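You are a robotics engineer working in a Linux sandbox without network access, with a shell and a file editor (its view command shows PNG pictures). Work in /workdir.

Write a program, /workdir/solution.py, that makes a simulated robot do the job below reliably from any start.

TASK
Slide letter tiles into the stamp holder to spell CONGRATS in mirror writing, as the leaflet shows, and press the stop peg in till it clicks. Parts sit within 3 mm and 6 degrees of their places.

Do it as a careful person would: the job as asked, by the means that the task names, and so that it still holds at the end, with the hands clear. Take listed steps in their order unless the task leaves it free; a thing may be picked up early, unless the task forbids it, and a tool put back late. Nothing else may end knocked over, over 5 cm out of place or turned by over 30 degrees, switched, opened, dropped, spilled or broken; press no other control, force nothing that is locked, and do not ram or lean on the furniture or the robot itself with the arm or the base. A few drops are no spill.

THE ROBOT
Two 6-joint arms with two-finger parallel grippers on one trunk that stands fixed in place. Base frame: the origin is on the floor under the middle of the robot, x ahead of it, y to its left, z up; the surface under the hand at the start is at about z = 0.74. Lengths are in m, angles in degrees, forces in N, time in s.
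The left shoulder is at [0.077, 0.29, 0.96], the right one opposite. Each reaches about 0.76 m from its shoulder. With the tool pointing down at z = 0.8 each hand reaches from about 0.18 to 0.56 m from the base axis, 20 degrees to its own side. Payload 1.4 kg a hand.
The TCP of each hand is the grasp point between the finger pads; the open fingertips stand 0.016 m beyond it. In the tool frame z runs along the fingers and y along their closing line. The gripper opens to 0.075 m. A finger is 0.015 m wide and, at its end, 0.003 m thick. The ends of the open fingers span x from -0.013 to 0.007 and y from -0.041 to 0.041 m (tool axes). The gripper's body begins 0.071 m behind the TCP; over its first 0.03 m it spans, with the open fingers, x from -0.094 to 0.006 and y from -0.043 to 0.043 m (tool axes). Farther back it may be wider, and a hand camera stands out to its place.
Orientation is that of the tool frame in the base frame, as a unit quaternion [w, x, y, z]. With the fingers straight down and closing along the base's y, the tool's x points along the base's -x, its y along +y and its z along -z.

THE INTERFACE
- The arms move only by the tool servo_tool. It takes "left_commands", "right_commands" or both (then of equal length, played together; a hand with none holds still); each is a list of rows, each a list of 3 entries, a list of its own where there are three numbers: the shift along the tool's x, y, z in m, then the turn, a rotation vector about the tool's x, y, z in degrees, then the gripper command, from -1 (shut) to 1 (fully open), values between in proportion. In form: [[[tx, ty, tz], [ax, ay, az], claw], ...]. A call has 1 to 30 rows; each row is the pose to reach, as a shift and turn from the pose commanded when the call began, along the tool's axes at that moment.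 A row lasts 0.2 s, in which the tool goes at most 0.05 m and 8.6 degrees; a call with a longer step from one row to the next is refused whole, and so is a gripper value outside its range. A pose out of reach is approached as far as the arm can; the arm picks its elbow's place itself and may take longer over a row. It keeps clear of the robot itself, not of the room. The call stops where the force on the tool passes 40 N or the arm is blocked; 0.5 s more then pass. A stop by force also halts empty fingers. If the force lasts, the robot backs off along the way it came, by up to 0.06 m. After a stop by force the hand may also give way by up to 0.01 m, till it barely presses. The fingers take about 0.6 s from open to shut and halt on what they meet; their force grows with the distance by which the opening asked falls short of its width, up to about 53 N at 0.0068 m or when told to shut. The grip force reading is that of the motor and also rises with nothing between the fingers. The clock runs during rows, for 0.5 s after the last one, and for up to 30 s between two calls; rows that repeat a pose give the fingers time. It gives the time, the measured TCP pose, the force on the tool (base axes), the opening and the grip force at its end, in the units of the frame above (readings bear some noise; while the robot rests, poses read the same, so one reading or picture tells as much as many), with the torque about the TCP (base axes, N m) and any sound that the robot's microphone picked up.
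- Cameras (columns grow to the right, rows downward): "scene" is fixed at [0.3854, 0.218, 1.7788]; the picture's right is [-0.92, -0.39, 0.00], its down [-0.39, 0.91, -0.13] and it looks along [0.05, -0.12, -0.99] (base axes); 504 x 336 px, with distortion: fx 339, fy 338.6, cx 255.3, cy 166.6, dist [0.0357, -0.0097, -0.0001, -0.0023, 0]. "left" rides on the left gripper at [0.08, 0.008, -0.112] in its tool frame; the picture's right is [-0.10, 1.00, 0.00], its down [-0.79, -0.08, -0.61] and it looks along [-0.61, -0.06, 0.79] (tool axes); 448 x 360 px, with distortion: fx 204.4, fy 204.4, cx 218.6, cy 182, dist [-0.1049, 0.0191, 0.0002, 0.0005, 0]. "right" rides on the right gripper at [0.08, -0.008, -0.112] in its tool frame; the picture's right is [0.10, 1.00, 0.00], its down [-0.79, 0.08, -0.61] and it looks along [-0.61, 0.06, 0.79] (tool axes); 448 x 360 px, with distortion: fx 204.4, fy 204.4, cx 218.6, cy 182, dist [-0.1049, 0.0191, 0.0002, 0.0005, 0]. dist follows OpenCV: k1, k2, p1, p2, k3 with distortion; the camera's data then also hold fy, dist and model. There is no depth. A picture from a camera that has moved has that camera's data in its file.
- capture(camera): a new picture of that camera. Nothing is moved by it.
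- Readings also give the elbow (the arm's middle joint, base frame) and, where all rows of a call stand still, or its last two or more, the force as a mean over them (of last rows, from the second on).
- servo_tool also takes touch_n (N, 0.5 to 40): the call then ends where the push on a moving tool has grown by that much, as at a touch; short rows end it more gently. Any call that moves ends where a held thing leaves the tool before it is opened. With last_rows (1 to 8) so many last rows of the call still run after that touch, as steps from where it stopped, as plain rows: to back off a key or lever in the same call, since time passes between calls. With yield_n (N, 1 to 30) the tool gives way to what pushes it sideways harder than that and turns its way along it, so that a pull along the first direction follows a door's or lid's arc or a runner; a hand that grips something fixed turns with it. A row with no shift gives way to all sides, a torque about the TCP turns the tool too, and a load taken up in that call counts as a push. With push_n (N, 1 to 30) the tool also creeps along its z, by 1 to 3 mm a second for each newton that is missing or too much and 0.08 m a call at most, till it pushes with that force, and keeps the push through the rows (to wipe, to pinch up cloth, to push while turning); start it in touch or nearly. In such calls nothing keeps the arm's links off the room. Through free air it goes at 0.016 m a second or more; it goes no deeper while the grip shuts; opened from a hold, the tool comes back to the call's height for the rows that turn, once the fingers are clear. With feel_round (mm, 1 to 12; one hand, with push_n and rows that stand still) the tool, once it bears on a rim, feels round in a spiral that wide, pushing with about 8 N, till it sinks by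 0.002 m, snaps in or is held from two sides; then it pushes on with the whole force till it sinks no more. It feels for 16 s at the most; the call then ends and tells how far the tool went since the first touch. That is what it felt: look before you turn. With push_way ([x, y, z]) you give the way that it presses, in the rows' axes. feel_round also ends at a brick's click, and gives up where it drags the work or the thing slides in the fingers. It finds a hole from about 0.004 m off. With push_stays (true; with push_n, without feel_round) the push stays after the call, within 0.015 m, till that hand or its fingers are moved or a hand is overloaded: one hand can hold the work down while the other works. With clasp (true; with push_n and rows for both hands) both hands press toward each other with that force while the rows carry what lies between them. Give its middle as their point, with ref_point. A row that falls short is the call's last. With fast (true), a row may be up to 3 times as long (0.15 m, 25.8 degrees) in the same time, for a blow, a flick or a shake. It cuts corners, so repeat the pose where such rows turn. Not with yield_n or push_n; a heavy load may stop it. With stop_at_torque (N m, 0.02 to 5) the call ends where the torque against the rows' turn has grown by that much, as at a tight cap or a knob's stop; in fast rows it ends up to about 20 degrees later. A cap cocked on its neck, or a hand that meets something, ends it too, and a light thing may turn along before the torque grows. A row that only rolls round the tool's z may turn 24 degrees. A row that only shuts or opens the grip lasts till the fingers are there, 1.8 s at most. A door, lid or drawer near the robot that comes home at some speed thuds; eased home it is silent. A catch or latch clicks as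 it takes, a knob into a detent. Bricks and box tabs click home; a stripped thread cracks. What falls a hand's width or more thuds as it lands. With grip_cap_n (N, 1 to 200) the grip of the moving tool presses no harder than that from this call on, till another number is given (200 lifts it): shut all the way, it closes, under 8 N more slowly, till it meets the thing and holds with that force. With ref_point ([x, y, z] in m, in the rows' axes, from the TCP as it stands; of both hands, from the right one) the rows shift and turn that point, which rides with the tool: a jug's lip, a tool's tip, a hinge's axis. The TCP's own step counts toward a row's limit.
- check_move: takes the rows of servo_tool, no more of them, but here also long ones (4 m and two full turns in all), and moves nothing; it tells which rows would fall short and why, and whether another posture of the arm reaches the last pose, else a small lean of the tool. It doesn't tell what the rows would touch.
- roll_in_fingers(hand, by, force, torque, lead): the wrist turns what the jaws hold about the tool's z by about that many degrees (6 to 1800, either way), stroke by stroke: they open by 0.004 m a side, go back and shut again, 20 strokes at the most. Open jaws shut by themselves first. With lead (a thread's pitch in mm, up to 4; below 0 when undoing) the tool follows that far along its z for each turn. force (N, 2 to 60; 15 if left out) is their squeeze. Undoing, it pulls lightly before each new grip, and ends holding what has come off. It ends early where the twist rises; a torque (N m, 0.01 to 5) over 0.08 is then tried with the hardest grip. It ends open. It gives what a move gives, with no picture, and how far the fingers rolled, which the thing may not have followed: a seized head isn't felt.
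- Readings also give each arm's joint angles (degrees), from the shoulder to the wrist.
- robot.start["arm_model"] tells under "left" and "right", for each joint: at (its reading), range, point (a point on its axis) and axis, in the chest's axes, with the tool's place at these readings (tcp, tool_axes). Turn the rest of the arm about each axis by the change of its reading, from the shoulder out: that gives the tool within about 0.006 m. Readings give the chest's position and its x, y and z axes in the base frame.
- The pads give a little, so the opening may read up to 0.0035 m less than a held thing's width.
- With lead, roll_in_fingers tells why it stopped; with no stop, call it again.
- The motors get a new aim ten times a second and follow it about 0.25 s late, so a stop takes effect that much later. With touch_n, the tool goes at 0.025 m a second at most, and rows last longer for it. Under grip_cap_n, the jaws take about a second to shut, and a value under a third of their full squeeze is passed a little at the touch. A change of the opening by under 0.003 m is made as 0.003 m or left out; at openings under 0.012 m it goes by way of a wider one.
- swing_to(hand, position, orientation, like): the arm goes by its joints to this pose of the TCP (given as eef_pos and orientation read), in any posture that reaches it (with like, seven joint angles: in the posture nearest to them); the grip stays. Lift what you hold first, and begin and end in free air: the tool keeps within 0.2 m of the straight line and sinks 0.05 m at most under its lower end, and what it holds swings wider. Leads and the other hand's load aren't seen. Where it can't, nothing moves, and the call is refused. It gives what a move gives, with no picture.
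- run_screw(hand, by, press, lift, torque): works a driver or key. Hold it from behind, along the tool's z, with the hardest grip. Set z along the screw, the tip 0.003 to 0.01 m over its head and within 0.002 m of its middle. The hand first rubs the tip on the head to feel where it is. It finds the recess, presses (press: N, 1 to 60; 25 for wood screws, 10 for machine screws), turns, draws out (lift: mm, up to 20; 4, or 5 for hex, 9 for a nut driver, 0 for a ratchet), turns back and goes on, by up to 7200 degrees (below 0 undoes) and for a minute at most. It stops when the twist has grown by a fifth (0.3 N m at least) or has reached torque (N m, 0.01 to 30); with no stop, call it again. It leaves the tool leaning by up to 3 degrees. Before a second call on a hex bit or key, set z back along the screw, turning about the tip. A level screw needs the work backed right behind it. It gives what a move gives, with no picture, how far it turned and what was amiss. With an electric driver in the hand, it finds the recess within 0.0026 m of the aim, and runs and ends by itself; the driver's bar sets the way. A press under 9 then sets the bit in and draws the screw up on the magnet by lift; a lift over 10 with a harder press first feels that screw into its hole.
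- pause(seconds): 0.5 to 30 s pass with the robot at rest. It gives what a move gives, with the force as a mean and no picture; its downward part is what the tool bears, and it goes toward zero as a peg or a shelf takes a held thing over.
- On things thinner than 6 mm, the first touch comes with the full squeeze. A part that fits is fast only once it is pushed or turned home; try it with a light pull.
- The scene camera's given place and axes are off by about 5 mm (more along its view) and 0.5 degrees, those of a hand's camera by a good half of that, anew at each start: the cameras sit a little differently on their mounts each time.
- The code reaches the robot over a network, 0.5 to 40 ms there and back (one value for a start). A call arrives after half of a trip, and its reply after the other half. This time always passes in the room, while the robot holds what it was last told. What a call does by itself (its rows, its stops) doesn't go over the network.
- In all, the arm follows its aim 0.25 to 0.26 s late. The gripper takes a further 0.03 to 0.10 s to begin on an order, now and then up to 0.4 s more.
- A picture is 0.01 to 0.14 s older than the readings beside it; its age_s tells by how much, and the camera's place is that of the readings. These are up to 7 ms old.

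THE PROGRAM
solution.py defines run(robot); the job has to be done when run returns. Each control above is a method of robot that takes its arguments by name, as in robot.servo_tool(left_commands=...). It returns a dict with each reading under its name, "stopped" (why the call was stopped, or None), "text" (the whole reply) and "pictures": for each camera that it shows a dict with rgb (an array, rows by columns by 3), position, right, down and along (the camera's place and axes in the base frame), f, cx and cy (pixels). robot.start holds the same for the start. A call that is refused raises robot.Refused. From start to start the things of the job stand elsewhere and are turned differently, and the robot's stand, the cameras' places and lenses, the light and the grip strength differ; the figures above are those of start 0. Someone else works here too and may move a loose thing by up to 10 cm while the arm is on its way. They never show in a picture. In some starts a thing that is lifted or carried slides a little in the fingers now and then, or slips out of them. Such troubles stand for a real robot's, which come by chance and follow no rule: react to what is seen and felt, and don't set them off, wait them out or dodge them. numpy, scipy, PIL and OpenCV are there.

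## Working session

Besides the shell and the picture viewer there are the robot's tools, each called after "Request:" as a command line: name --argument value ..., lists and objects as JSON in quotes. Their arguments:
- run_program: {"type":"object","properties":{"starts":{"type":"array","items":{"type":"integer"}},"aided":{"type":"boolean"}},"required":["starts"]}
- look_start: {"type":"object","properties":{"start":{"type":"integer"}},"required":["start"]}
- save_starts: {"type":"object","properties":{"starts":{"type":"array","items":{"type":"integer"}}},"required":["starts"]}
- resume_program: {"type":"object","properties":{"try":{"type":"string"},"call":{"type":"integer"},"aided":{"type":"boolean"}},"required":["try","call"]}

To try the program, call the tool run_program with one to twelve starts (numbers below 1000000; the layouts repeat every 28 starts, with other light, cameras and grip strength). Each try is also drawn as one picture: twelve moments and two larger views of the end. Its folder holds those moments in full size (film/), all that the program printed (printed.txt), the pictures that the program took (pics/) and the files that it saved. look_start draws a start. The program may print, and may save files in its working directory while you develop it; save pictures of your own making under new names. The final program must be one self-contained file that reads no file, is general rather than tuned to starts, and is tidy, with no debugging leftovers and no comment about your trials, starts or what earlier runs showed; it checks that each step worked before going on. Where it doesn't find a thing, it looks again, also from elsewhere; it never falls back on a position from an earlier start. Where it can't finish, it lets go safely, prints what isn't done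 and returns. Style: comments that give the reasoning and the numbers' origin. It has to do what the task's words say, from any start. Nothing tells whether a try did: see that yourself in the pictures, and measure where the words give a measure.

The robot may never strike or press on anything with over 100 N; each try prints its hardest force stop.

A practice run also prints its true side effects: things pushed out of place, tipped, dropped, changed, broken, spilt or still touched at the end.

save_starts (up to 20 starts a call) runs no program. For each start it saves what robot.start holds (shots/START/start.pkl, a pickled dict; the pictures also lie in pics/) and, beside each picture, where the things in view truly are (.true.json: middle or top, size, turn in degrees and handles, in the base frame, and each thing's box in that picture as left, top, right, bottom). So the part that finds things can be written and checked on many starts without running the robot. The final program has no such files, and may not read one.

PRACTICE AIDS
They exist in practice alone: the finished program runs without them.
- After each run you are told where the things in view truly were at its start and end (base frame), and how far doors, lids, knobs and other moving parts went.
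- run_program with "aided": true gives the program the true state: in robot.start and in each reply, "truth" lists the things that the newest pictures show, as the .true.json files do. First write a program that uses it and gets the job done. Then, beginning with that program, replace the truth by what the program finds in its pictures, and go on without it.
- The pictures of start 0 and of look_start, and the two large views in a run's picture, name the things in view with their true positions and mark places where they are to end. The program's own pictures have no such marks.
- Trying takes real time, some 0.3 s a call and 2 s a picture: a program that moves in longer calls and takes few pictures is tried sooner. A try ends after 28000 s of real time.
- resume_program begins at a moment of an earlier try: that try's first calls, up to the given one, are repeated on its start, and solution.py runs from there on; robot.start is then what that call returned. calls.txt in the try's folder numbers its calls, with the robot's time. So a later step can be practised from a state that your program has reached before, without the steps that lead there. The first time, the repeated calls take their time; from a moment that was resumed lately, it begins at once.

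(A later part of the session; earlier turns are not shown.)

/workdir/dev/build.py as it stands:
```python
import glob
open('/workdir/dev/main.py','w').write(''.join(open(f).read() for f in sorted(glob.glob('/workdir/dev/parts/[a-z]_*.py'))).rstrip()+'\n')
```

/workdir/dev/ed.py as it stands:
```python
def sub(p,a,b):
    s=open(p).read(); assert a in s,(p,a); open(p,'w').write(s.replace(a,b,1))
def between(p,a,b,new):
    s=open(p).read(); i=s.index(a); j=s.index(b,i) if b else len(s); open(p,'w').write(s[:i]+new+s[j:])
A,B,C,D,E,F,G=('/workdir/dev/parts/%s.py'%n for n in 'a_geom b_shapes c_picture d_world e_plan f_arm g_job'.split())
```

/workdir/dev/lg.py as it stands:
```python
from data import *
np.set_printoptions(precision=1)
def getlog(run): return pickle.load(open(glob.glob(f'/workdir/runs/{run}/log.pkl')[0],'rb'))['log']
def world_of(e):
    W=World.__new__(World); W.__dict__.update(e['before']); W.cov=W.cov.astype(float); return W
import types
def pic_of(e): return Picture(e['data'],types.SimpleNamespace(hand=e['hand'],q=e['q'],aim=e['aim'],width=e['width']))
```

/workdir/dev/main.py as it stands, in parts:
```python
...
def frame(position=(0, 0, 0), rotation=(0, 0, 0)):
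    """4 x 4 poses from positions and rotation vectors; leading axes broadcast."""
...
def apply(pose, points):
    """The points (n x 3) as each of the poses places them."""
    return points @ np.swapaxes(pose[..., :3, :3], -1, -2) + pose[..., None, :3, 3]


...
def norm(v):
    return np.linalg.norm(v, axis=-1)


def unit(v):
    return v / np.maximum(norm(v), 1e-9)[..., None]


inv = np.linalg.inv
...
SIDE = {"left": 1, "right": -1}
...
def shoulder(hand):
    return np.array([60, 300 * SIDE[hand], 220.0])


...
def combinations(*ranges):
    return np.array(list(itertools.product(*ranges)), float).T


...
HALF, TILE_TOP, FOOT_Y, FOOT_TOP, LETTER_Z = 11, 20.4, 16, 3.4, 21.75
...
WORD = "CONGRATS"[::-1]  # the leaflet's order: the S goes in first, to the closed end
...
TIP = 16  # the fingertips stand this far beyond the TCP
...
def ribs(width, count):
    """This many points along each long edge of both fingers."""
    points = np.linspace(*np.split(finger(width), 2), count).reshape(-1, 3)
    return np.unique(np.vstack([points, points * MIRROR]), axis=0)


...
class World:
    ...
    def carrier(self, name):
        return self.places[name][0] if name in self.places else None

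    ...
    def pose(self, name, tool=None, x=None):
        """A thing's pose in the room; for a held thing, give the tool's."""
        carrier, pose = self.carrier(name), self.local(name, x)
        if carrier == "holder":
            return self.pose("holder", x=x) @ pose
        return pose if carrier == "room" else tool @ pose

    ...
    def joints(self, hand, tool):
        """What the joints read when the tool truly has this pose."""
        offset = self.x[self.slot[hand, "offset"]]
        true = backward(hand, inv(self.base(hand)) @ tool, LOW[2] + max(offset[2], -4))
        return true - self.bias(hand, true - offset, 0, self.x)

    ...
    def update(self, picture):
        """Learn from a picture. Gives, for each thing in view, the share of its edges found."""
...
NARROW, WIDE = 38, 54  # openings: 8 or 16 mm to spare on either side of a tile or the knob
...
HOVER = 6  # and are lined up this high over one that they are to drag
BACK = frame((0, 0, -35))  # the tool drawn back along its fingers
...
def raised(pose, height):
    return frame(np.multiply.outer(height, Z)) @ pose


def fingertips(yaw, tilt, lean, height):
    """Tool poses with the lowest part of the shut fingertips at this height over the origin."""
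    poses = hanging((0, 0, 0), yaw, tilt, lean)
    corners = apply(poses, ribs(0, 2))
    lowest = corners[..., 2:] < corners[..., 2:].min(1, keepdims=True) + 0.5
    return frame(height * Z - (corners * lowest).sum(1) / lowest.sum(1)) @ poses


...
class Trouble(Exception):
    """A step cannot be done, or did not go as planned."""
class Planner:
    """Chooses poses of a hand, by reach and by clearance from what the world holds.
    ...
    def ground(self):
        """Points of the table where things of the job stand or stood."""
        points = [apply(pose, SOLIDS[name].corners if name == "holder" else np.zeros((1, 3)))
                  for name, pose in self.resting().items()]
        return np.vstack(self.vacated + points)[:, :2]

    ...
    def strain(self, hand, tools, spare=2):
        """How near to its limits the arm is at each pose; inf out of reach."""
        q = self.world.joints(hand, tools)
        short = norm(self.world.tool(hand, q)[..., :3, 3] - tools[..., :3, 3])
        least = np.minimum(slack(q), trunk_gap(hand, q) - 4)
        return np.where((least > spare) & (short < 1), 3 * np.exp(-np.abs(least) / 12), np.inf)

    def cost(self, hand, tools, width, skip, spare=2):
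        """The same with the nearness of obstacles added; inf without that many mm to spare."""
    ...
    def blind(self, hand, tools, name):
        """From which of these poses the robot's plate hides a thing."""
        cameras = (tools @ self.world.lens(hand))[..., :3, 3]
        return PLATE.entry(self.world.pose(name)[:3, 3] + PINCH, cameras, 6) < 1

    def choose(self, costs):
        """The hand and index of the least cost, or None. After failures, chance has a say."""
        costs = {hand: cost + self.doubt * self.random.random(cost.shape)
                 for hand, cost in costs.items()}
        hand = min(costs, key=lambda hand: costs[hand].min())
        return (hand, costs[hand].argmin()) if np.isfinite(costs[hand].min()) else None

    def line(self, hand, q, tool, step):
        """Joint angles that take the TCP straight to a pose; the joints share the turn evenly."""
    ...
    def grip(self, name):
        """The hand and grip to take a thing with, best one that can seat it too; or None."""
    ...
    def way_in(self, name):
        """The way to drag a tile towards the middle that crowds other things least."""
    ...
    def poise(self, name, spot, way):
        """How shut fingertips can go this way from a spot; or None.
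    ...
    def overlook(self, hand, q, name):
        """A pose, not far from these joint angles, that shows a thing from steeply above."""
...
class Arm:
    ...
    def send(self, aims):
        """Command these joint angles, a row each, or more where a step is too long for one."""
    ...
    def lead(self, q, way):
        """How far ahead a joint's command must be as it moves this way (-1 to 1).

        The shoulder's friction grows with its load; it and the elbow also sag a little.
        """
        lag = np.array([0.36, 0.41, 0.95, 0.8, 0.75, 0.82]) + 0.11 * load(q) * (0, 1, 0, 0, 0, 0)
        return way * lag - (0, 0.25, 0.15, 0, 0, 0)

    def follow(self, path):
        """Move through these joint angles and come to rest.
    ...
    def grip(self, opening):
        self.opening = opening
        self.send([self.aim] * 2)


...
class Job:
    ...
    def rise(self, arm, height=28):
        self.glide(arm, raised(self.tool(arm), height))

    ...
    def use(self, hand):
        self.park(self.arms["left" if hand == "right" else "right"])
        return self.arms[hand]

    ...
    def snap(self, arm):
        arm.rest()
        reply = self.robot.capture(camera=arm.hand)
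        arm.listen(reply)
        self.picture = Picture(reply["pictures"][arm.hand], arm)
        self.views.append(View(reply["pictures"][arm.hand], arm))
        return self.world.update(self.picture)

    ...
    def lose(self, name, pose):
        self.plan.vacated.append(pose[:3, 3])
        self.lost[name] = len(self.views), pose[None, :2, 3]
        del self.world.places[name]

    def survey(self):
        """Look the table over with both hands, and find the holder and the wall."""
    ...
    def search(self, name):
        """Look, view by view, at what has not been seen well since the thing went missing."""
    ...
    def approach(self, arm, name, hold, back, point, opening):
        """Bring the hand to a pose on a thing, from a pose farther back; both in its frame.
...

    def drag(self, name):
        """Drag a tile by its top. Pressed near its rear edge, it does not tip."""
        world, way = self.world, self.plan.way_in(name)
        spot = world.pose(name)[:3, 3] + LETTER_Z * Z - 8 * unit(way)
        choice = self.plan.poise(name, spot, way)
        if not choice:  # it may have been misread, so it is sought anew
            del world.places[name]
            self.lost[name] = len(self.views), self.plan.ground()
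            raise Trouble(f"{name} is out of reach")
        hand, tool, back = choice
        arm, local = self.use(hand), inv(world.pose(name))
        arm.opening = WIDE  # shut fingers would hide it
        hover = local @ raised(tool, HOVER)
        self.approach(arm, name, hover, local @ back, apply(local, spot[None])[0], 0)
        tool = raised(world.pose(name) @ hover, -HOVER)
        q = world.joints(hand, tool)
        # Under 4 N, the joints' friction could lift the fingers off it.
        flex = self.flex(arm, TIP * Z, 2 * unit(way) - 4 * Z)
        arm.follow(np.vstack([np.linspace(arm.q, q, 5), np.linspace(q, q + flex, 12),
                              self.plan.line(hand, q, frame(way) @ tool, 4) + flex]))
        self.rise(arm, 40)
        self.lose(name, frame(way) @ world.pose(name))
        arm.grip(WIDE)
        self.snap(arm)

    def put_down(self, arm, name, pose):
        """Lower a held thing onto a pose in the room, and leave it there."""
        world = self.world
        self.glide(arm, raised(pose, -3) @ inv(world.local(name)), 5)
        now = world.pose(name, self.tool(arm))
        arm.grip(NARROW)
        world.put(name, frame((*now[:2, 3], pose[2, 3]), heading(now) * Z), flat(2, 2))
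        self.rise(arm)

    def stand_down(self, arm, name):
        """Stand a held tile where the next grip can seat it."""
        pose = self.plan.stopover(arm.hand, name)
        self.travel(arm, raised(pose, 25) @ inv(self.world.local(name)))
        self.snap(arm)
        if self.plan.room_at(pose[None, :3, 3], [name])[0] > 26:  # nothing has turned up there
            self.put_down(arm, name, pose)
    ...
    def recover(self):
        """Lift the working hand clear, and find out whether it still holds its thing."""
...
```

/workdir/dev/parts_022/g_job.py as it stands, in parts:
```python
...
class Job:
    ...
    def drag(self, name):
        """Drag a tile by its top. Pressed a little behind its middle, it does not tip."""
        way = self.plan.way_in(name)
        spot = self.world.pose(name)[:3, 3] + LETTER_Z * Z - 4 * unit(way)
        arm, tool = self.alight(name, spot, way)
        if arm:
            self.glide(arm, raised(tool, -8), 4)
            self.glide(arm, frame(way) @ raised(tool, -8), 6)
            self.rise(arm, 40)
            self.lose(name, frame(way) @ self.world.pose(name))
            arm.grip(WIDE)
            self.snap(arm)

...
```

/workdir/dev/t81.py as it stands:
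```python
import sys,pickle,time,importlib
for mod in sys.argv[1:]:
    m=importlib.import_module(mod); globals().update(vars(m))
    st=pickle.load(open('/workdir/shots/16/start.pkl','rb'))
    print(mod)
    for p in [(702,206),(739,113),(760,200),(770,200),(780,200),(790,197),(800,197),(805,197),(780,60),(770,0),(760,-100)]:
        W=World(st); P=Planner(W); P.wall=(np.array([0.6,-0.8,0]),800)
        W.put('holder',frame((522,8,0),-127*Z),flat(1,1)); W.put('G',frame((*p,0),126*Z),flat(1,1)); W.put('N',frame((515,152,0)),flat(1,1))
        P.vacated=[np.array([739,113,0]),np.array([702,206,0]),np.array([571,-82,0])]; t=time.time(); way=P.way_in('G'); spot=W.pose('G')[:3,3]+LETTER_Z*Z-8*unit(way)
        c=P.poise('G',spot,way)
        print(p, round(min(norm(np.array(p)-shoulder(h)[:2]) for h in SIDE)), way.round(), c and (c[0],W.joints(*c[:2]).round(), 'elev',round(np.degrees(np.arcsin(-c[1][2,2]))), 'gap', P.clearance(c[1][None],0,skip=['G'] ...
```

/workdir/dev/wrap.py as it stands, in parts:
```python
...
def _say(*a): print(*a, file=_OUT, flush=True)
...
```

```bash
cd /workdir; cat > dev/x_drag.py <<'E'

# ======== experiment: the drag in pieces, with the truth after each
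def _drag(self, name):
    world, way = self.world, self.plan.way_in(name)
    spot = world.pose(name)[:3, 3] + LETTER_Z * Z - 8 * unit(way)
    hand, tool, back = self.plan.poise(name, spot, way)
    arm, local = self.use(hand), inv(world.pose(name))
    arm.opening = WIDE
    hover = local @ raised(tool, HOVER)
    tip = inv(tool) @ np.append(spot, 1)
    self.approach(arm, name, hover, local @ back, apply(local, spot[None])[0], 0)
    tool = raised(world.pose(name) @ hover, -HOVER)
    q = world.joints(hand, tool)
    flex = self.flex(arm, TIP * Z, 2 * unit(way) - 4 * Z)
    u = unit(way); v = np.cross(Z, u); R = self.robot
    _say('way', way, 'q', q, 'flex', flex, 'tool axes', tool[:3, :3].T @ u, tool[2, :3], 'est', world.pose(name)[:3, 3], 'true', R.T[name])
    bias = R.T[name][0] - world.pose(name)[:3, 3]; bias[2] = 0
    path = np.vstack([np.linspace(arm.q, q, 5), np.linspace(q, q + flex, 12), self.plan.line(hand, q, frame(way) @ tool, 4) + flex])
    path = np.vstack([[arm.q] * 3, path, [path[-1]] * 3])
    path = np.lib.stride_tricks.sliding_window_view(path, 4, 0).mean(-1)
    w = np.clip(np.diff(path, axis=0, prepend=arm.q[None]) / 0.02, -1, 1)
    aims = path + arm.lead(path, w); p0 = R.T[name][0]
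    for i in range(0, len(aims), 3):
        arm.send(aims[i:i + 3])
        R.capture(camera=hand)
        t = self.tool(arm); p = (t @ tip)[:3] + bias - R.T[name][0] * (1, 1, 0)
        c = apply(t, ribs(0, 2)[ribs(0, 2)[:, 2] == TIP]) + bias - R.T[name][0] * (1, 1, 0); c = c[c[:, 2].argmin()]
        _say(i, 'tip', np.array([p @ u, p @ v, p[2]]), 'low', np.array([c @ u, c @ v, c[2]]), 'moved', np.array([(R.T[name][0] - p0) @ u, (R.T[name][0] - p0) @ v]), 'yaw/tilt', R.T[name][1:3], 'strain', arm.aim - arm.q, 'F', np.array(arm.reply[hand + '_contact_force']))
    self.rise(arm, 40); R.capture(camera=hand); _say(R.T[name])
    raise KeyError
Job.drag = _drag
E
cat dev/main.py dev/wrap.py dev/x_drag.py > solution.py
```

```text
(no output)
```

Request:
run_program --starts '[258]' --aided true

```text
start 258: the program ran to its end; ended at 175 s after 113 calls; force stops 0; side effects: none; picture: runs/051_start258/film.png
truly, at the start (base frame, m): stamp holder middle [0.525, 0.024, 0.751], turned 135.0 degrees; letter s tile middle [0.692, 0.139, 0.752], turned -130.0 degrees; letter t tile middle [0.485, 0.192, 0.752], turned -40.0 degrees; letter a tile middle [0.23, -0.117, 0.752], turned 121.0 degrees; letter r tile middle [0.612, 0.052, 0.752], turned 6.0 degrees; letter g tile middle [0.51, -0.157, 0.752], turned 33.0 degrees; letter n tile middle [0.332, 0.015, 0.752], turned -115.0 degrees; letter o tile middle [0.424, 0.168, 0.752], turned -13.0 degrees; letter c tile middle [0.587, 0.203, 0.752], turned -117.0 degrees; teal stop peg middle [0.31, -0.109, 0.761], turned 139.0 degrees; peg block middle [0.31, -0.109, 0.747], turned -131.0 degrees; letter y tile middle [0.438, -0.134, 0.752], turned -119.0 degrees; lemon bar middle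 [0.159, -0.265, 0.753], turned -139.0 degrees; red velvet bar middle [0.223, -0.329, 0.753], turned -126.0 degrees; letter e tile middle [0.622, 0.148, 0.752], turned -144.0 degrees; blondie middle [0.156, -0.389, 0.753], turned -143.0 degrees
truly, at the end (base frame, m): stamp holder middle [0.525, 0.024, 0.751], turned 135.0 degrees; letter s tile middle [0.67, 0.069, 0.752], turned -127.0 degrees; letter t tile middle [0.485, 0.192, 0.752], turned -40.0 degrees; letter a tile middle [0.23, -0.117, 0.752], turned 121.0 degrees; letter r tile middle [0.612, 0.052, 0.752], turned 6.0 degrees; letter g tile middle [0.51, -0.157, 0.752], turned 33.0 degrees; letter n tile middle [0.332, 0.015, 0.752], turned -115.0 degrees; letter o tile middle [0.424, 0.168, 0.752], turned -13.0 degrees; letter c tile middle [0.587, 0.203, 0.752], turned -117.0 degrees; teal stop peg middle [0.31, -0.109, 0.761], turned 139.0 degrees; letter e tile middle [0.622, 0.148, 0.752], turned -144.0 degrees; stamp leaflet middle [0.786, -0.128, 0.873], turned -142.0 degrees; letter y tile middle [0.438, -0.134, 0.752], turned -119.0 degrees; red velvet bar middle [0.223, -0.329, 0.753], turned -126.0 degrees; peg block middle [0.31, -0.109, 0.747], turned -131.0 degrees; blondie middle [0.156, -0.389, 0.753], turned -143.0 degrees
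truly, parts that move: pink box front wall turns from 90 (shut) to 0 (open) degrees: -0 at the start, -0 to -0 on the way, -0 at the end
^^^^^^^^^^^^^^^^^^^^^^^^^^^^^
  File "solution.py", line 1918, in <genexpr>
    if not all(self.finish(name) for name in parts):
               ~~~~~~~~~~~^^^^^^
  File "solution.py", line 1907, in finish
    self.advance(name)
    ~~~~~~~~~~~~^^^^^^
  File "solution.py", line 1898, in advance
    self.take(name)
    ~~~~~~~~~^^^^^^
  File "solution.py", line 1987, in f
    try: return g(s, *a, **kw)
                ~^^^^^^^^^^^^^
  File "solution.py", line 1660, in take
    return self.drag(name)
           ~~~~~~~~~^^^^^^
  File "solution.py", line 2031, in _drag
    raise KeyError
KeyError
```

```bash
cd /workdir; grep -v "^ *File\|^    " runs/051_start258/trace.txt | cut -c1-220 | head -40
```

```text
== survey [] at call 0
   wall 0 [70.7 70.7  0. ] 756.2204175314586 missing {'S'}
== search ['S'] at call 60
  66 search l S w0.0 share 1.00 h 0.92 est [ -37.9 -199.3    0.     0.     0.    95.2] true [ -36.8 -199.4] z0 yaw95 tilt0 F [-4.5  1.7 -0.7] strain [-0.2  0.4 -1.2  0.9  0.   0.6]
  68 search l S w0.0 share 1.00 h 0.94 est [ -38.  -199.3    0.     0.     0.    95. ] true [ -36.8 -199.4] z0 yaw95 tilt0 F [-4.   2.1 -1.6] strain [-0.2  0.4 -1.2  0.9  0.   0.6]
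== take ['S'] at call 68
  72 approach l S w54.3 share 1.00 h -1.00 est [ -37.7 -199.1    0.     0.     0.    94.9] true [ -36.8 -199.4] z0 yaw95 tilt0 F [ 0.3 -0.5  2.3] strain [ 0.2  1.5  1.1 -1.3 -0.4 -0.5]
  78 approach l S w0.0 share 0.97 h -1.00 est [ -37.8 -199.1    0.     0.     0.    94.8] true [ -36.8 -199.4] z0 yaw95 tilt0 F [-7.4  1.5  1.6] strain [ 0.5  1.8 -1.3  0.9  0.3  0.6]
  81 approach l S w0.0 share 0.97 h -1.00 est [ -37.8 -199.1    0.     0.     0.    94.7] true [ -36.8 -199.4] z0 yaw95 tilt0 F [-6.9  1.3  1.4] strain [ 0.6  1.8 -1.3  0.9  0.3  0.4]
way [-33.3 -89.    0. ] q [-13.9  66.2  60.6  12.1 -15.1 -74.7] flex [-0.9  1.9  1.2  4.1  2.1  0.5] tool axes [ 0.9 -0.1 -0.3] [-0.3 -0.6 -0.7] est [692.5 133.4   0. ] true (array([692., 139.,  12.]), -130.0, 0, 0.0)
0 tip [-7.5 -0.3 28.5] low [-7.5 -0.3 28.5] moved [0. 0.] yaw/tilt (-130.0, 0) strain [ 0.1  1.8 -1.1 -0.8  0.7 -0.7] F [-4.8  1.6  1.3]
3 tip [-6.6 -0.5 24.1] low [-6.6 -0.5 24.1] moved [0. 0.] yaw/tilt (-130.0, 0) strain [ 0.1  1.8 -1.2 -0.9  0.8 -0.8] F [-6.4  2.5  1.3]
6 tip [-4.9 -0.9 22. ] low [-4.9 -0.9 22. ] moved [0. 0.] yaw/tilt (-130.0, 0) strain [-0.2  2.   0.6  1.2  0.8  0.8] F [ 0.3 -0.6  3.2]
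9 tip [-5.1 -1.2 21.6] low [-5.1 -1.2 21.6] moved [0. 0.] yaw/tilt (-130.0, 0) strain [-0.4  2.5  0.9  2.3  1.3  0.8] F [-1.4  0.6  4.4]
12 tip [-4.6 -1.3 21. ] low [-4.6 -1.3 21. ] moved [0. 0.] yaw/tilt (-130.0, 0) strain [-0.6  3.   1.3  3.4  1.9  1. ] F [-0.5  1.8  4.9]
15 tip [-4.1 -1.6 20.5] low [-4.1 -1.6 20.5] moved [0. 0.] yaw/tilt (-130.0, 0) strain [-0.9  3.4  1.6  4.4  2.2 -0.4] F [-1.8  2.   6.4]
18 tip [-4.8 -1.6 21.2] low [-4.8 -1.6 21.2] moved [8.2 0.9] yaw/tilt (-130.0, 0) strain [-1.  -0.2  2.   4.6  1.  -0. ] F [6.  0.1 2.3]
21 tip [-2.7 -2.8 20.6] low [-2.7 -2.8 20.6] moved [18.6  1.6] yaw/tilt (-129.0, 0) strain [-1.  -0.3  2.2  4.2  0.9 -0.2] F [6.1 0.  2.3]
24 tip [ 1.3 -4.5 19.4] low [ 1.3 -4.5 19.4] moved [25.9  2.2] yaw/tilt (-129.0, 0) strain [-1.1 -0.3  2.2  4.   0.6 -0.2] F [5.7 0.  1. ]
27 tip [ 2.1 -4.4 19.4] low [ 2.1 -4.4 19.4] moved [38.5  2.7] yaw/tilt (-129.0, 0) strain [-1.  -0.4  2.2  4.   0.5  0. ] F [ 5.  -0.7  2.2]
30 tip [ 2.  -4.8 20.3] low [ 2.  -4.8 20.3] moved [52.1  3.5] yaw/tilt (-129.0, 0) strain [-1.   1.2  0.4  4.2  0.3 -0.2] F [0.4 0.8 4.5]
33 tip [ 3.1 -4.5 19.3] low [ 3.1 -4.5 19.3] moved [61.9  2.9] yaw/tilt (-129.0, 1) strain [-0.9  3.1  0.3  4.2  0.6 -0. ] F [-3.3  3.2  4.4]
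36 tip [ 3.4 -5.4 19.3] low [ 3.4 -5.4 19.3] moved [72.3  3.6] yaw/tilt (-128.0, 2) strain [-1.   3.3  0.1  4.4  0.6  0.1] F [-6.   4.5  5.6]
39 tip [ 6.5 -5.3 19.8] low [ 6.5 -5.3 19.8] moved [73.6  3. ] yaw/tilt (-128.0, 9) strain [-1.3  3.3  0.3  4.   1.6 -0.4] F [-3.9  4.1  6. ]
42 tip [ 6.8 -5.8 20. ] low [ 6.8 -5.8 20. ] moved [74.6  3.3] yaw/tilt (-127.0, 11) strain [-1.4  3.1  0.2  4.   1.7 -0.3] F [-4.3  5.5  5.4]
(array([670.,  69.,  12.]), -127.0, 0, 0.0)
Traceback (most recent call last):
KeyError

end {}
cpu 15 calls 113
```

```bash
cd /workdir/dev; cp -r parts parts_050; cp main.py main_050.py; python - <<'E'
from ed import *
between(G,'    def drag(self, name):','    def put_down(','''    def drag(self, name):
        """Drag a tile by its top, in strokes, to where it can be taken.

        The fingers may slip forward on it, and from 3 mm past its middle they tip it.
        Set anew near its rear edge after every 25 mm, they do not get that far.
        """
        pose, way = self.world.pose(name), self.plan.way_in(name)
        goal = pose[:3, 3] + way
        while norm(way) > 10:
            self.stroke(name, unit(way) * min(norm(way), 25))
            if not self.world.carrier(name):
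                self.search(name)
            before, way = way, goal - self.world.pose(name)[:3, 3]
            if norm(way) > norm(before) - 5 or norm(way - before) > 40:
                raise Trouble(f"{name} did not follow the fingers")

    def stroke(self, name, way):
        """Press the shut fingers on a tile's top and move them this way."""
        world = self.world
        spot = world.pose(name)[:3, 3] + LETTER_Z * Z - 8 * unit(way)
        choice = self.plan.poise(name, spot, way)
        if not choice:  # it may have been misread, so it is sought anew
            del world.places[name]
            self.lost[name] = len(self.views), self.plan.ground()
            raise Trouble(f"{name} is out of reach")
        hand, tool, back = choice
        arm, local = self.use(hand), inv(world.pose(name))
        arm.opening = WIDE  # shut fingers would hide it
        hover = local @ raised(tool, HOVER)
        self.approach(arm, name, hover, local @ back, apply(local, spot[None])[0], 0)
        tool = raised(world.pose(name) @ hover, -HOVER)
        q = world.joints(hand, tool)
        # Under 4 N, the joints' friction could lift the fingers off it.
        press, pull = (self.flex(arm, TIP * Z, force) for force in (-4 * Z, 2 * unit(way)))
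        arm.follow(np.vstack([np.linspace(arm.q, q, 5), np.linspace(q, q + press, 10),
                              np.linspace(q, q + pull, 3) + press,
                              self.plan.line(hand, q, frame(way) @ tool, 4) + press + pull]))
        self.rise(arm, 40)
        self.lose(name, frame(way) @ world.pose(name))
        arm.grip(WIDE)
        self.snap(arm)

''')
sub(G,'''        pose, way = self.world.pose(name), self.plan.way_in(name)
        goal = pose[:3, 3] + way
''','''        way = self.plan.way_in(name)
        goal = self.world.pose(name)[:3, 3] + way
''')
E
python build.py; cat > x_drag2.py <<'E'

# ======== experiment: drag every tile, and log the truth at the end of each stroke
_S = {}
_poise = Planner.poise
def _poise2(s, name, spot, way):
    c = _poise(s, name, spot, way)
    if c: _S.update(name=name, way=way, tip=inv(c[1]) @ np.append(spot, 1), tool=c[1], on=True, r=norm((spot - shoulder(c[0]))[:2]))
    return c
Planner.poise = _poise2
_rise = Job.rise
def _rise2(s, arm, height=28):
    if _S.get('on') and height == 40:
        _S['on'] = False; name, R = _S['name'], s.robot; u = unit(_S['way']); v = np.cross(Z, u)
        p0 = R.T[name][0]; bias = (p0 - s.world.pose(name)[:3, 3]) * (1, 1, 0)
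        R.capture(camera=arm.hand)
        p = (s.tool(arm) @ _S['tip'])[:3] + bias - R.T[name][0] * (1, 1, 0); t1 = R.T[name]
        _rise(s, arm, height); R.capture(camera=arm.hand)
        _say('STROKE', name, arm.hand[0], round(_S['r']), 'len', round(norm(_S['way'])), 'moved', round((t1[0] - p0) @ u, 1), 'tip', np.array([p @ u, p @ v, p[2]]), 'tilt', t1[2], 'after', round((R.T[name][0] - t1[0]) @ u, 1), R.T[name][2], 'u', _S['tool'][:3, :3].T @ u, 'z', _S['tool'][2, :3])
    else: _rise(s, arm, height)
Job.rise = _rise2
def _go(s):
    s.survey()
    for name in WORD:
        try:
            if s.upset: s.recover()
            if not s.world.carrier(name): s.search(name)
            p = s.world.pose(name)[:2, 3]
            if min(norm(p - shoulder(h)[:2]) for h in SIDE) > 500: s.drag(name)
        except Trouble as e: _say('!!', e); s.upset = True
Job.run = _go
E
cat main.py wrap.py x_drag2.py > ../solution.py
```

```text
(no output)
```

Request:
run_program --starts '[258,240,256]' --aided true

```text
start 258: the program ran to its end; ended at 449 s after 264 calls; force stops 0; side effects: none; picture: runs/052_start258/film.png
truly, at the start (base frame, m): stamp holder middle [0.525, 0.024, 0.751], turned 135.0 degrees; letter s tile middle [0.692, 0.139, 0.752], turned -130.0 degrees; letter t tile middle [0.485, 0.192, 0.752], turned -40.0 degrees; letter a tile middle [0.23, -0.117, 0.752], turned 121.0 degrees; letter r tile middle [0.612, 0.052, 0.752], turned 6.0 degrees; letter g tile middle [0.51, -0.157, 0.752], turned 33.0 degrees; letter n tile middle [0.332, 0.015, 0.752], turned -115.0 degrees; letter o tile middle [0.424, 0.168, 0.752], turned -13.0 degrees; letter c tile middle [0.587, 0.203, 0.752], turned -117.0 degrees;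 teal stop peg middle [0.31, -0.109, 0.761], turned 139.0 degrees; peg block middle [0.31, -0.109, 0.747], turned -131.0 degrees; letter y tile middle [0.438, -0.134, 0.752], turned -119.0 degrees; lemon bar middle [0.159, -0.265, 0.753], turned -139.0 degrees; red velvet bar middle [0.223, -0.329, 0.753], turned -126.0 degrees; letter e tile middle [0.622, 0.148, 0.752], turned -144.0 degrees; blondie middle [0.156, -0.389, 0.753], turned -143.0 degrees
truly, at the end (base frame, m): stamp holder middle [0.525, 0.024, 0.751], turned 135.0 degrees; letter s tile middle [0.66, 0.049, 0.752], turned -126.0 degrees; letter t tile middle [0.485, 0.192, 0.752], turned -40.0 degrees; letter a tile middle [0.23, -0.117, 0.752], turned 121.0 degrees; letter r tile middle [0.551, 0.089, 0.752], turned 6.0 degrees; letter g tile middle [0.51, -0.157, 0.752], turned 33.0 degrees; letter n tile middle [0.332, 0.015, 0.752], turned -115.0 degrees; letter o tile middle [0.424, 0.168, 0.752], turned -13.0 degrees; letter c tile middle [0.521, 0.134, 0.752], turned -124.0 degrees; teal stop peg middle [0.31, -0.109, 0.761], turned 139.0 degrees; letter e tile middle [0.622, 0.148, 0.752], turned -144.0 degrees; letter y tile middle [0.438, -0.134, 0.752], turned -119.0 degrees; peg block middle [0.31, -0.109, 0.747], turned -131.0 degrees; stamp leaflet middle [0.786, -0.128, 0.873], turned -142.0 degrees; red velvet bar middle [0.223, -0.329, 0.753], turned -126.0 degrees; blondie middle [0.156, -0.389, 0.753], turned -143.0 degrees
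truly, parts that move: pink box front wall turns from 90 (shut) to 0 (open) degrees: -0 at the start, -0 to -0 on the way, -0 at the end

start 240: the program ran to its end; ended at 592 s after 343 calls; force stops 0; side effects: none; picture: runs/052_start240/film.png
truly, at the start (base frame, m): stamp holder middle [0.522, 0.008, 0.751], turned -127.0 degrees; letter s tile middle [0.739, 0.113, 0.752], turned -151.0 degrees; letter t tile middle [0.445, 0.125, 0.752], turned 148.0 degrees; letter a tile middle [0.535, -0.123, 0.752], turned 36.0 degrees; letter r tile middle [0.488, 0.089, 0.752], turned -5.0 degrees; letter g tile middle [0.702, 0.206, 0.752], turned 110.0 degrees; letter n tile middle [0.515, 0.152, 0.752], turned 0.0 degrees; letter o tile middle [0.571, -0.082, 0.752], turned 166.0 degrees; letter c tile middle [0.314, -0.046, 0.752], turned 102.0 degrees; teal stop peg middle [0.371, -0.097, 0.761], turned 109.0 degrees; peg block middle [0.371, -0.097, 0.747], turned -161.0 degrees; letter y tile middle [0.474, -0.17, 0.752], turned -119.0 degrees; lemon bar middle [0.194, -0.301, 0.753], turned -139.0 degrees; red velvet bar middle [0.258, -0.364, 0.753], turned -126.0 degrees; blondie middle [0.191, -0.424, 0.753], turned -143.0 degrees; stamp leaflet middle [0.698, -0.284, 0.873], turned -145.0 degrees
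truly, at the end (base frame, m): stamp holder middle [0.522, 0.008, 0.751], turned -127.0 degrees; letter s tile middle [0.739, 0.113, 0.752], turned -151.0 degrees; letter t tile middle [0.445, 0.125, 0.752], turned 148.0 degrees; letter a tile middle [0.438, -0.128, 0.752], turned 35.0 degrees; letter r tile middle [0.488, 0.089, 0.752], turned -5.0 degrees; letter g tile middle [0.625, 0.145, 0.752], turned 111.0 degrees; letter n tile middle [0.515, 0.152, 0.752], turned 0.0 degrees; letter o tile middle [0.521, -0.102, 0.752], turned 161.0 degrees; letter c tile middle [0.314, -0.046, 0.752], turned 102.0 degrees; teal stop peg middle [0.371, -0.097, 0.761], turned 109.0 degrees; letter y tile middle [0.473, -0.17, 0.752], turned -117.0 degrees; peg block middle [0.371, -0.097, 0.747], turned -161.0 degrees; letter e tile middle [0.658, 0.113, 0.752], turned -144.0 degrees; stamp leaflet middle [0.698, -0.284, 0.873], turned -145.0 degrees; red velvet bar middle [0.258, -0.364, 0.753], turned -126.0 degrees; lemon bar middle [0.194, -0.301, 0.753], turned -139.0 degrees
truly, parts that move: pink box inner wall turns from 90 (shut) to 0 (open) degrees: -0 at the start, -0 to -0 on the way, -0 at the end

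start 256: the program ran to its end; ended at 538 s after 298 calls; force stops 0; side effects: none; picture: runs/052_start256/film.png
truly, at the start (base frame, m): stamp holder middle [0.508, 0.036, 0.751], turned -139.0 degrees; letter s tile middle [0.692, 0.061, 0.752], turned -125.0 degrees; letter t tile middle [0.578, -0.095, 0.752], turned 7.0 degrees; letter a tile middle [0.621, -0.009, 0.752], turned 113.0 degrees; letter r tile middle [0.519, 0.143, 0.752], turned -43.0 degrees; letter g tile middle [0.633, 0.193, 0.752], turned 26.0 degrees; letter n tile middle [0.432, -0.102, 0.752], turned -170.0 degrees; letter o tile middle [0.565, 0.188, 0.752], turned 45.0 degrees; letter c tile middle [0.375, 0.036, 0.752], turned -69.0 degrees; teal stop peg middle [0.328, -0.024, 0.761], turned 154.0 degrees; peg block middle [0.328, -0.024, 0.747], turned -116.0 degrees; letter y tile middle [0.474, -0.17, 0.752], turned -119.0 degrees; lemon bar middle [0.194, -0.301, 0.753], turned -139.0 degrees; red velvet bar middle [0.258, -0.364, 0.753], turned -126.0 degrees; blondie middle [0.191, -0.424, 0.753], turned -143.0 degrees; letter e tile middle [0.658, 0.113, 0.752], turned -144.0 degrees
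truly, at the end (base frame, m): stamp holder middle [0.508, 0.036, 0.751], turned -139.0 degrees; letter s tile middle [0.624, 0.05, 0.752], turned -126.0 degrees; letter t tile middle [0.483, -0.072, 0.752], turned 8.0 degrees; letter a tile middle [0.656, -0.093, 0.752], turned -167.0 degrees; letter r tile middle [0.519, 0.143, 0.752], turned -43.0 degrees; letter g tile middle [0.608, 0.159, 0.752], turned 26.0 degrees; letter n tile middle [0.432, -0.102, 0.752], turned -170.0 degrees; letter o tile middle [0.559, 0.162, 0.752], turned 45.0 degrees; letter c tile middle [0.375, 0.036, 0.752], turned -69.0 degrees; teal stop peg middle [0.328, -0.024, 0.761], turned 154.0 degrees; letter e tile middle [0.658, 0.113, 0.752], turned -144.0 degrees; peg block middle [0.328, -0.024, 0.747], turned -116.0 degrees; red velvet bar middle [0.258, -0.364, 0.753], turned -126.0 degrees; letter y tile middle [0.474, -0.17, 0.752], turned -119.0 degrees; lemon bar middle [0.194, -0.301, 0.753], turned -139.0 degrees; blondie middle [0.191, -0.424, 0.753], turned -143.0 degrees
```

```bash
cd /workdir; for r in runs/052*; do echo $r; grep "STROKE\|^!! [A-Za-z]\|Error\|^  call\|^end" $r/trace.txt | grep -v "^!! trouble" | sed 's/STROKE //; s/  */ /g' | cut -c1-130; done
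```

```text
runs/052_start240
!! S is not where it should be
A r 512 len 25 moved 29.3 tip [-6.1 -4.5 20.2] tilt 0 after 0.0 0 u [ 0.5 0.8 -0.2] z [-0.2 -0.2 -1. ]
A r 481 len 25 moved 22.7 tip [-5.4 -2.2 22.3] tilt 0 after 1.0 0 u [ 0.4 0.9 -0.2] z [-0.2 -0.2 -1. ]
A r 458 len 25 moved 26.5 tip [-8.1 -1.9 22.8] tilt 0 after 0.0 0 u [-0.2 1. -0.2] z [-0. -0.2 -1. ]
A r 431 len 17 moved 17.8 tip [-6.6 -1. 22.9] tilt 0 after 0.5 0 u [ 0.7 0.7 -0.1] z [-0.2 0. -1. ]
G l 654 len 25 moved 19.1 tip [-0.8 2.7 22.3] tilt 0 after 0.8 0 u [ 0.4 -0.7 -0.6] z [-0.8 0.1 -0.6]
G l 636 len 25 moved 25.4 tip [-6.5 -2.6 23.1] tilt 0 after 0.0 0 u [ 0.7 -0.5 -0.5] z [-0.6 -0.1 -0.8]
G l 621 len 25 moved 21.6 tip [-4.3 -0.1 23.5] tilt 0 after 0.0 0 u [ 0.5 -0.8 -0.4] z [-0.6 0. -0.8]
G l 604 len 25 moved 19.4 tip [-1.3 5.7 22.4] tilt 0 after 0.0 0 u [-0.6 -0.7 -0.4] z [-0. 0.5 -0.9]
G l 584 len 10 moved 15.5 tip [-5.4 -2.2 22.5] tilt 0 after 0.6 0 u [-0.9 -0.3 -0.2] z [-0. 0.5 -0.9]
!! G did not follow the fingers
O r 561 len 25 moved 31.9 tip [-8.1 3.2 19.5] tilt 0 after 0.9 0 u [ 0.3 0.9 -0.3] z [-0. -0.3 -0.9]
O r 529 len 13 moved 19.8 tip [-7.5 -2.2 19.5] tilt 0 after 1.0 0 u [ 0.5 0.8 -0.2] z [-0.2 -0.2 -1. ]
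!! O did not follow the fingers
end {}
runs/052_start256
S l 677 len 25 moved 22.9 tip [-4. 0.8 19. ] tilt 0 after 0.0 0 u [ 0.6 0.4 -0.7] z [-0.3 -0.6 -0.7]
S l 657 len 25 moved 22.6 tip [-4.9 -2.5 19.6] tilt 0 after 0.0 0 u [-0.5 -0.7 -0.5] z [-0.2 0.6 -0.8]
S l 638 len 25 moved 22.3 tip [-3.1 0.2 20.3] tilt 0 after 1.0 0 u [ 0.7 0.5 -0.5] z [-0.2 -0.5 -0.9]
T r 556 len 25 moved 25.9 tip [-5.2 -0.1 19.4] tilt 0 after 1.0 0 u [ 0. 0.9 -0.3] z [-0.2 -0.3 -0.9]
T r 532 len 25 moved 26.9 tip [-6.1 2. 19.2] tilt 0 after 0.0 0 u [-0.3 0.9 -0.3] z [-0. -0.3 -0.9]
T r 510 len 25 moved 27.8 tip [-6.2 1.4 19.6] tilt 0 after 0.0 0 u [-0.1 1. -0.2] z [-0.2 -0.2 -1. ]
T r 488 len 13 moved 15.1 tip [-6.3 2. 20.1] tilt 0 after 0.8 0 u [-0.5 0.9 -0.1] z [-0.2 -0.2 -1. ]
A l 642 len 25 moved 25.5 tip [-6.2 -1.9 20.3] tilt 0 after 0.0 0 u [-0.7 -0.7 -0.3] z [-0.2 0.5 -0.9]
!! A is not where it should be
G l 581 len 25 moved 25.8 tip [-8.3 -0.6 22.9] tilt 0 after 0.0 0 u [ 0.3 -0.9 -0.2] z [-0.5 0. -0.9]
G l 570 len 19 moved 16.3 tip [-3.9 2.1 23.1] tilt 0 after 0.0 0 u [ 0.2 -1. -0.1] z [-0.5 0. -0.9]
O l 512 len 25 moved 25.7 tip [-6.2 0.6 22.9] tilt 0 after 1.0 0 u [-0.1 -1. 0. ] z [-0.3 0. -0.9]
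end {}
runs/052_start258
S l 654 len 25 moved 19.2 tip [ 0.9 -5.3 19.6] tilt 0 after 0.0 0 u [ 0.9 -0.1 -0.3] z [-0.3 -0.6 -0.7]
S l 654 len 25 moved 26.6 tip [-7.8 1.3 19.1] tilt 0 after 0.0 0 u [ 0.9 -0.1 -0.3] z [-0.3 -0.6 -0.7]
S l 647 len 25 moved 25.5 tip [-7. 3. 18.9] tilt 0 after 0.0 0 u [-1. -0.1 0.1] z [-0.2 0.6 -0.8]
S l 642 len 23 moved 25.1 tip [-8. -2.1 21.3] tilt 0 after 0.0 0 u [ 0.9 -0.4 0.1] z [-0.2 -0.6 -0.8]
R l 614 len 25 moved 26.1 tip [-6.6 0.3 21.4] tilt 0 after 0.0 0 u [ 0.3 -0.8 -0.5] z [-0.2 0.5 -0.9]
R l 588 len 25 moved 25.0 tip [-5.8 -1.8 21.8] tilt 0 after 0.8 0 u [ 0.2 0.8 -0.5] z [-0.2 -0.5 -0.9]
R l 561 len 19 moved 19.0 tip [-5. 1.6 21.3] tilt 0 after 0.8 0 u [-0.1 0.9 -0.3] z [-0.2 -0.3 -0.9]
C l 540 len 25 moved 26.1 tip [-6.7 -2.4 19.9] tilt 0 after 0.0 0 u [ 0.2 -0.9 -0.2] z [-0.3 0.2 -0.9]
C l 523 len 25 moved 26.0 tip [-5.5 -2. 19.8] tilt 0 after 0.7 0 u [ 0.4 -0.9 -0.1] z [-0.3 0. -0.9]
C l 508 len 25 moved 23.8 tip [-4.6 -1.4 20.1] tilt 0 after 0.0 0 u [ 0.3 -0.9 -0.1] z [-0.3 0. -0.9]
C l 494 len 19 moved 18.3 tip [-4.1 -3. 20.2] tilt 0 after 0.9 0 u [ 0.8 -0.6 -0. ] z [-0.2 -0.2 -1. ]
end {}
```

```bash
cd /workdir/dev; python - <<'E'
from ed import *
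between(G,'''        way = self.plan.way_in(name)
        goal =''','    def stroke(','''        world, way = self.world, self.plan.way_in(name)
        goal = world.pose(name)[:3, 3] + way
        for _ in range(round(norm(way) / 25)):
            place = world.pose(name)[:3, 3]
            step = unit(goal - place) * min(norm(goal - place), 25)
            self.stroke(name, step)
            if not world.carrier(name):
                self.search(name)
            if norm(world.pose(name)[:3, 3] - place - step) > 15:
                raise Trouble(f"{name} did not follow the fingers")

''')
E
python build.py; head -9 ../runs/052_start240/trace.txt | cut -c1-130; grep -A4 "search \['S\|drag \['S" ../runs/047_start240/trace.txt | head -14| cut -c1-130; cat show.py | head -20
```

```text
== survey [] at call 0
   wall 0 [70.7 70.7  0. ] 756.5420129399813 missing {'G', 'S'}
== search ['S'] at call 59
  65 search l S w0.0  F [-0.3 -0.5  0.3] strain [-0.1  0.1 -0.3  0.2 -0.4  0.5]
  71 search r S w0.0 share -1.00 h 0.92 est [-217.3  109.3    0.     0.     0.   -22.4] true [-214.5  110.1] z0 yaw-24 tilt0 F [-1
  73 search r S w0.0 share -1.00 h 0.91 est [-217.3  109.3    0.     0.     0.   -22.4] true [-214.5  110.1] z0 yaw-24 tilt0 F [-2
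!! trouble S is not where it should be
!! S is not where it should be
== recover [] at call 73
== search ['S'] at call 62
  68 search l S w0.0  F [ 1.  -0.6  1. ] strain [-0.1  0.1 -0.2  0.2 -0.4  0.6]
  74 search r S w0.0 share -1.00 h 0.91 est [-219.   110.     0.     0.     0.   157.5]  F [-0.7 -0.2 -0.1] strain [ 0.3  0.   0.2
  76 search r S w0.0 share -1.00 h 0.89 est [-219.1  110.     0.     0.     0.   157.6]  F [-0.5  0.  -0.8] strain [ 0.3  0.   0.2
!! trouble S is not where it should be
--
== drag ['S'] at call 81
  88 approach l S w54.2 share 0.98 h -1.00 est [-215.8  108.6    0.     0.     0.   156. ]  F [-3.8  0.7 -0.4] strain [-0.1  0.1  
  93 approach l S w0.0 share 0.93 h -1.00 est [-215.8  108.6    0.     0.     0.   156.1]  F [-9.   1.5  1.2] strain [ 0.2  2.3 -2
  97 approach l S w0.0 share 0.95 h -1.00 est [-215.9  108.7    0.     0.     0.   156. ]  F [-9.3  1.8  1.2] strain [ 0.2  1.7 -0
 103 drag l S w54.5 share 0.96 h 1.00 est [-128.2   72.3    0.     0.     0.   140.3]  F [ 0.3  0.  -3. ] strain [ 0.1 -2.1 -1.   
from lg import *
import cv2
# usage: show.py run n1 n2 ...   draws the sought edges of the named thing (green: found, red: missed)
def panel(e,sc=5,half=45,name=None):
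    W=world_of(e); P=pic_of(e); sh=W.update(P); name=name or e['name']
    poses=W.in_camera(P,W.x); rgb=np.asarray(e['data']['rgb'],np.uint8)[...,::-1]
    c=P.project(apply(poses[name],np.array([[0,0,10.]])))[0] if name in poses else P.size/2
    M=np.array([[-sc,0,sc*(half+c[0])],[0,-sc,sc*(half+c[1])]],float)
    raw=cv2.warpAffine(rgb,M,(2*half*sc,2*half*sc),flags=cv2.INTER_CUBIC); im=raw.copy()
    def dot(p,col,r=2):
        for u in p: cv2.circle(im,tuple(np.round(M@[*u,1]).astype(int)),r,col,-1)
    for n in poses:
        for kind,pts,sp in W.outline(P,n,poses): dot(P.project(apply(poses[n],pts)),(0,0,255) if n==name else (0,128,255),3 if n==name else 2)
        m,s=W.trace(P,n,poses,0)
        if s: dot(m[2],(0,255,0))
    cv2.putText(im,f"{e['n']} {e['where']} {name} {sh.get(name,-1):.2f}",(4,16),0,0.55,(0,255,255),1)
    return np.vstack([raw,im])
if __name__=='__main__':
    ims=[]
    for a in sys.argv[1:]:
```

```bash
cd /workdir/dev; python - <<'E'
from ed import *
between(E,'    def poise(self, name, spot, way):','    def overlook(','''    def poise(self, name, spot, way):
        """How shut fingertips can go this way from a spot; or None.

        Gives the hand, its pose on the spot, and the pose that it looks from beforehand.
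        Lying on its side, the hand gets 30 mm farther out; it then looks from higher up,
        since one of the open fingers hangs low.
        """
        yaw, tilt, lean = np.hstack([
            combinations(range(0, 360, 15), range(-40, 61, 10), range(-50, 51, 10)),
            combinations(range(0, 360, 5), range(-20, 21, 5), np.r_[-70:-50:5, 55:75:5])])
        tools = frame(spot) @ fingertips(yaw, tilt, lean, 0)
        backs = raised(tools @ BACK, WIDE / 2 * (np.abs(lean) > 50))
        stations = backs, raised(tools, HOVER), tools, frame(way) @ tools
        command = frame(10 * unit(way) - 20 * Z) @ tools  # it runs ahead, to press and pull
        choice = self.choose({
            hand: np.max([self.cost(hand, poses, 0, [name]) for poses in stations], 0)
            + self.strain(hand, command) + 3 * self.blind(hand, backs, name)
            + (tilt**2 + lean**2) / 40**2 for hand in SIDE})
        return choice and (choice[0], tools[choice[1]], backs[choice[1]])

''')
E
python build.py; sed -i 's/t=time.time(); way=P.way_in(.G.);/t=time.time(); way=25*unit(P.way_in("G"));/' t81.py; python t81.py main; sed -i "s/> 500: s.drag(name)/> 600: s.drag(name); s.drag(name)/; s/for name in WORD:/for name in 'GGSS':/" x_drag2.py; cat main.py wrap.py x_drag2.py > ../solution.py
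```

```text
main
(702, 206) 649 [-21. -14.   0.] ('left', array([-10.,  66.,  63.,   0.,  -6.,   3.]), 'elev', 39, 'gap', array([22.])) 1.4
(739, 113) 704 [-21. -14.   0.] ('left', array([-12.,  77.,  46.,   6.,  -4., -81.]), 'elev', 39, 'gap', array([22.])) 1.3
(760, 200) 707 [-22. -12.   0.] ('left', array([-12.,  80.,  42.,   8., -34., -91.]), 'elev', 33, 'gap', array([15.])) 1.3
(770, 200) 717 [-22. -12.   0.] ('left', array([-12.,  80.,  45.,  -2., -33., -88.]), 'elev', 28, 'gap', array([10.])) 1.2
(780, 200) 727 [-22. -12.   0.] ('left', array([-13.,  84.,  43.,  -8., -36., -92.]), 'elev', 24, 'gap', array([10.])) 1.2
(790, 197) 737 [-22. -11.   0.] ('left', array([-14.,  89.,  37., -11., -39., -97.]), 'elev', 20, 'gap', array([13.])) 1.1
(800, 197) 747 [-22. -11.   0.] ('left', array([ -13.,   93.,   29.,   -8.,  -37., -101.]), 'elev', 20, 'gap', array([9.])) 1.1
(805, 197) 752 [-22. -11.   0.] None 1.1
(780, 60) 759 [-25.  -4.   0.] ('left', array([-18.,  94.,  29., -13., -14., -90.]), 'elev', 20, 'gap', array([13.])) 1.2
(770, 0) 771 [-25.   0.   0.] None 1.2
(760, -100) 728 [-24.   7.   0.] ('right', array([21., 84., 41., -7., 36., 87.]), 'elev', 23, 'gap', array([12.])) 1.2
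```

Request:
resume_program --try "046_start240" --call 455 --aided true

```text
start 240: the program ran to its end; ended at 1256 s after 201 calls; force stops 0; side effects: none; picture: runs/053_start240/film.png
truly, at the start (base frame, m): stamp holder middle [0.522, 0.008, 0.751], turned -127.0 degrees; letter s tile middle [0.739, 0.113, 0.752], turned -151.0 degrees; letter t tile middle [0.445, 0.125, 0.752], turned 148.0 degrees; letter a tile middle [0.535, -0.123, 0.752], turned 36.0 degrees; letter r tile middle [0.488, 0.089, 0.752], turned -5.0 degrees; letter g tile middle [0.702, 0.206, 0.752], turned 110.0 degrees; letter n tile middle [0.515, 0.152, 0.752], turned 0.0 degrees; letter o tile middle [0.571, -0.082, 0.752], turned 166.0 degrees; letter c tile middle [0.314, -0.046, 0.752], turned 102.0 degrees; teal stop peg middle [0.371, -0.097, 0.761], turned 109.0 degrees; peg block middle [0.371, -0.097, 0.747], turned -161.0 degrees; letter y tile middle [0.474, -0.17, 0.752], turned -119.0 degrees; lemon bar middle [0.194, -0.301, 0.753], turned -139.0 degrees; red velvet bar middle [0.258, -0.364, 0.753], turned -126.0 degrees; blondie middle [0.191, -0.424, 0.753], turned -143.0 degrees; stamp leaflet middle [0.698, -0.284, 0.873], turned -145.0 degrees
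truly, at the end (base frame, m): stamp holder middle [0.522, 0.008, 0.751], turned -127.0 degrees; letter s tile middle [0.576, 0.079, 0.766], turned -127.0 degrees; letter t tile middle [0.563, 0.062, 0.766], turned -127.0 degrees; letter a tile middle [0.55, 0.045, 0.766], turned -127.0 degrees; letter r tile middle [0.536, 0.028, 0.766], turned -127.0 degrees; letter g tile middle [0.8, 0.197, 0.752], turned 126.0 degrees; letter n tile middle [0.515, 0.152, 0.752], turned 0.0 degrees; letter o tile middle [0.571, -0.082, 0.752], turned 166.0 degrees; letter c tile middle [0.314, -0.046, 0.752], turned 102.0 degrees; teal stop peg middle [0.371, -0.097, 0.761], turned 109.0 degrees; letter e tile middle [0.658, 0.113, 0.752], turned -144.0 degrees; letter y tile middle [0.474, -0.17, 0.752], turned -119.0 degrees; peg block middle [0.371, -0.097, 0.747], turned -161.0 degrees; red velvet bar middle [0.258, -0.364, 0.753], turned -126.0 degrees; lemon bar middle [0.194, -0.301, 0.753], turned -139.0 degrees; blondie middle [0.191, -0.424, 0.753], turned -143.0 degrees
truly, parts that move: pink box inner wall turns from 90 (shut) to 0 (open) degrees: -0 at the start, -0 to -0 on the way, -0 at the end
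```

Request:
run_program --starts '[324]' --aided true

```text
start 324: the program ran to its end; ended at 859 s after 476 calls; force stops 0; side effects: none; picture: runs/054_start324/film.png
truly, at the start (base frame, m): stamp holder middle [0.522, 0.008, 0.751], turned -127.0 degrees; letter s tile middle [0.739, 0.113, 0.752], turned -151.0 degrees; letter t tile middle [0.445, 0.125, 0.752], turned 148.0 degrees; letter a tile middle [0.535, -0.123, 0.752], turned 36.0 degrees; letter r tile middle [0.488, 0.089, 0.752], turned -5.0 degrees; letter g tile middle [0.702, 0.206, 0.752], turned 110.0 degrees; letter n tile middle [0.515, 0.152, 0.752], turned 0.0 degrees; letter o tile middle [0.571, -0.082, 0.752], turned 166.0 degrees; letter c tile middle [0.314, -0.046, 0.752], turned 102.0 degrees; teal stop peg middle [0.371, -0.097, 0.761], turned 109.0 degrees; peg block middle [0.371, -0.097, 0.747], turned -161.0 degrees; letter y tile middle [0.474, -0.17, 0.752], turned -119.0 degrees; lemon bar middle [0.194, -0.301, 0.753], turned -139.0 degrees; red velvet bar middle [0.258, -0.364, 0.753], turned -126.0 degrees; blondie middle [0.191, -0.424, 0.753], turned -143.0 degrees; stamp leaflet middle [0.698, -0.284, 0.873], turned -145.0 degrees
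truly, at the end (base frame, m): stamp holder middle [0.522, 0.008, 0.751], turned -127.0 degrees; letter s tile middle [0.55, -0.039, 0.752], turned -127.0 degrees; letter t tile middle [0.445, 0.125, 0.752], turned 148.0 degrees; letter a tile middle [0.535, -0.123, 0.752], turned 36.0 degrees; letter r tile middle [0.488, 0.089, 0.752], turned -5.0 degrees; letter g tile middle [0.556, 0.167, 0.752], turned 107.0 degrees; letter n tile middle [0.515, 0.152, 0.752], turned 0.0 degrees; letter o tile middle [0.571, -0.082, 0.752], turned 166.0 degrees; letter c tile middle [0.314, -0.046, 0.752], turned 102.0 degrees; teal stop peg middle [0.371, -0.097, 0.761], turned 109.0 degrees; letter e tile middle [0.658, 0.113, 0.752], turned -144.0 degrees; peg block middle [0.371, -0.097, 0.747], turned -161.0 degrees; stamp leaflet middle [0.698, -0.284, 0.873], turned -145.0 degrees
truly, parts that move: pink box inner wall turns from 90 (shut) to 0 (open) degrees: -0 at the start, -0 to -0 on the way, -0 at the end
```

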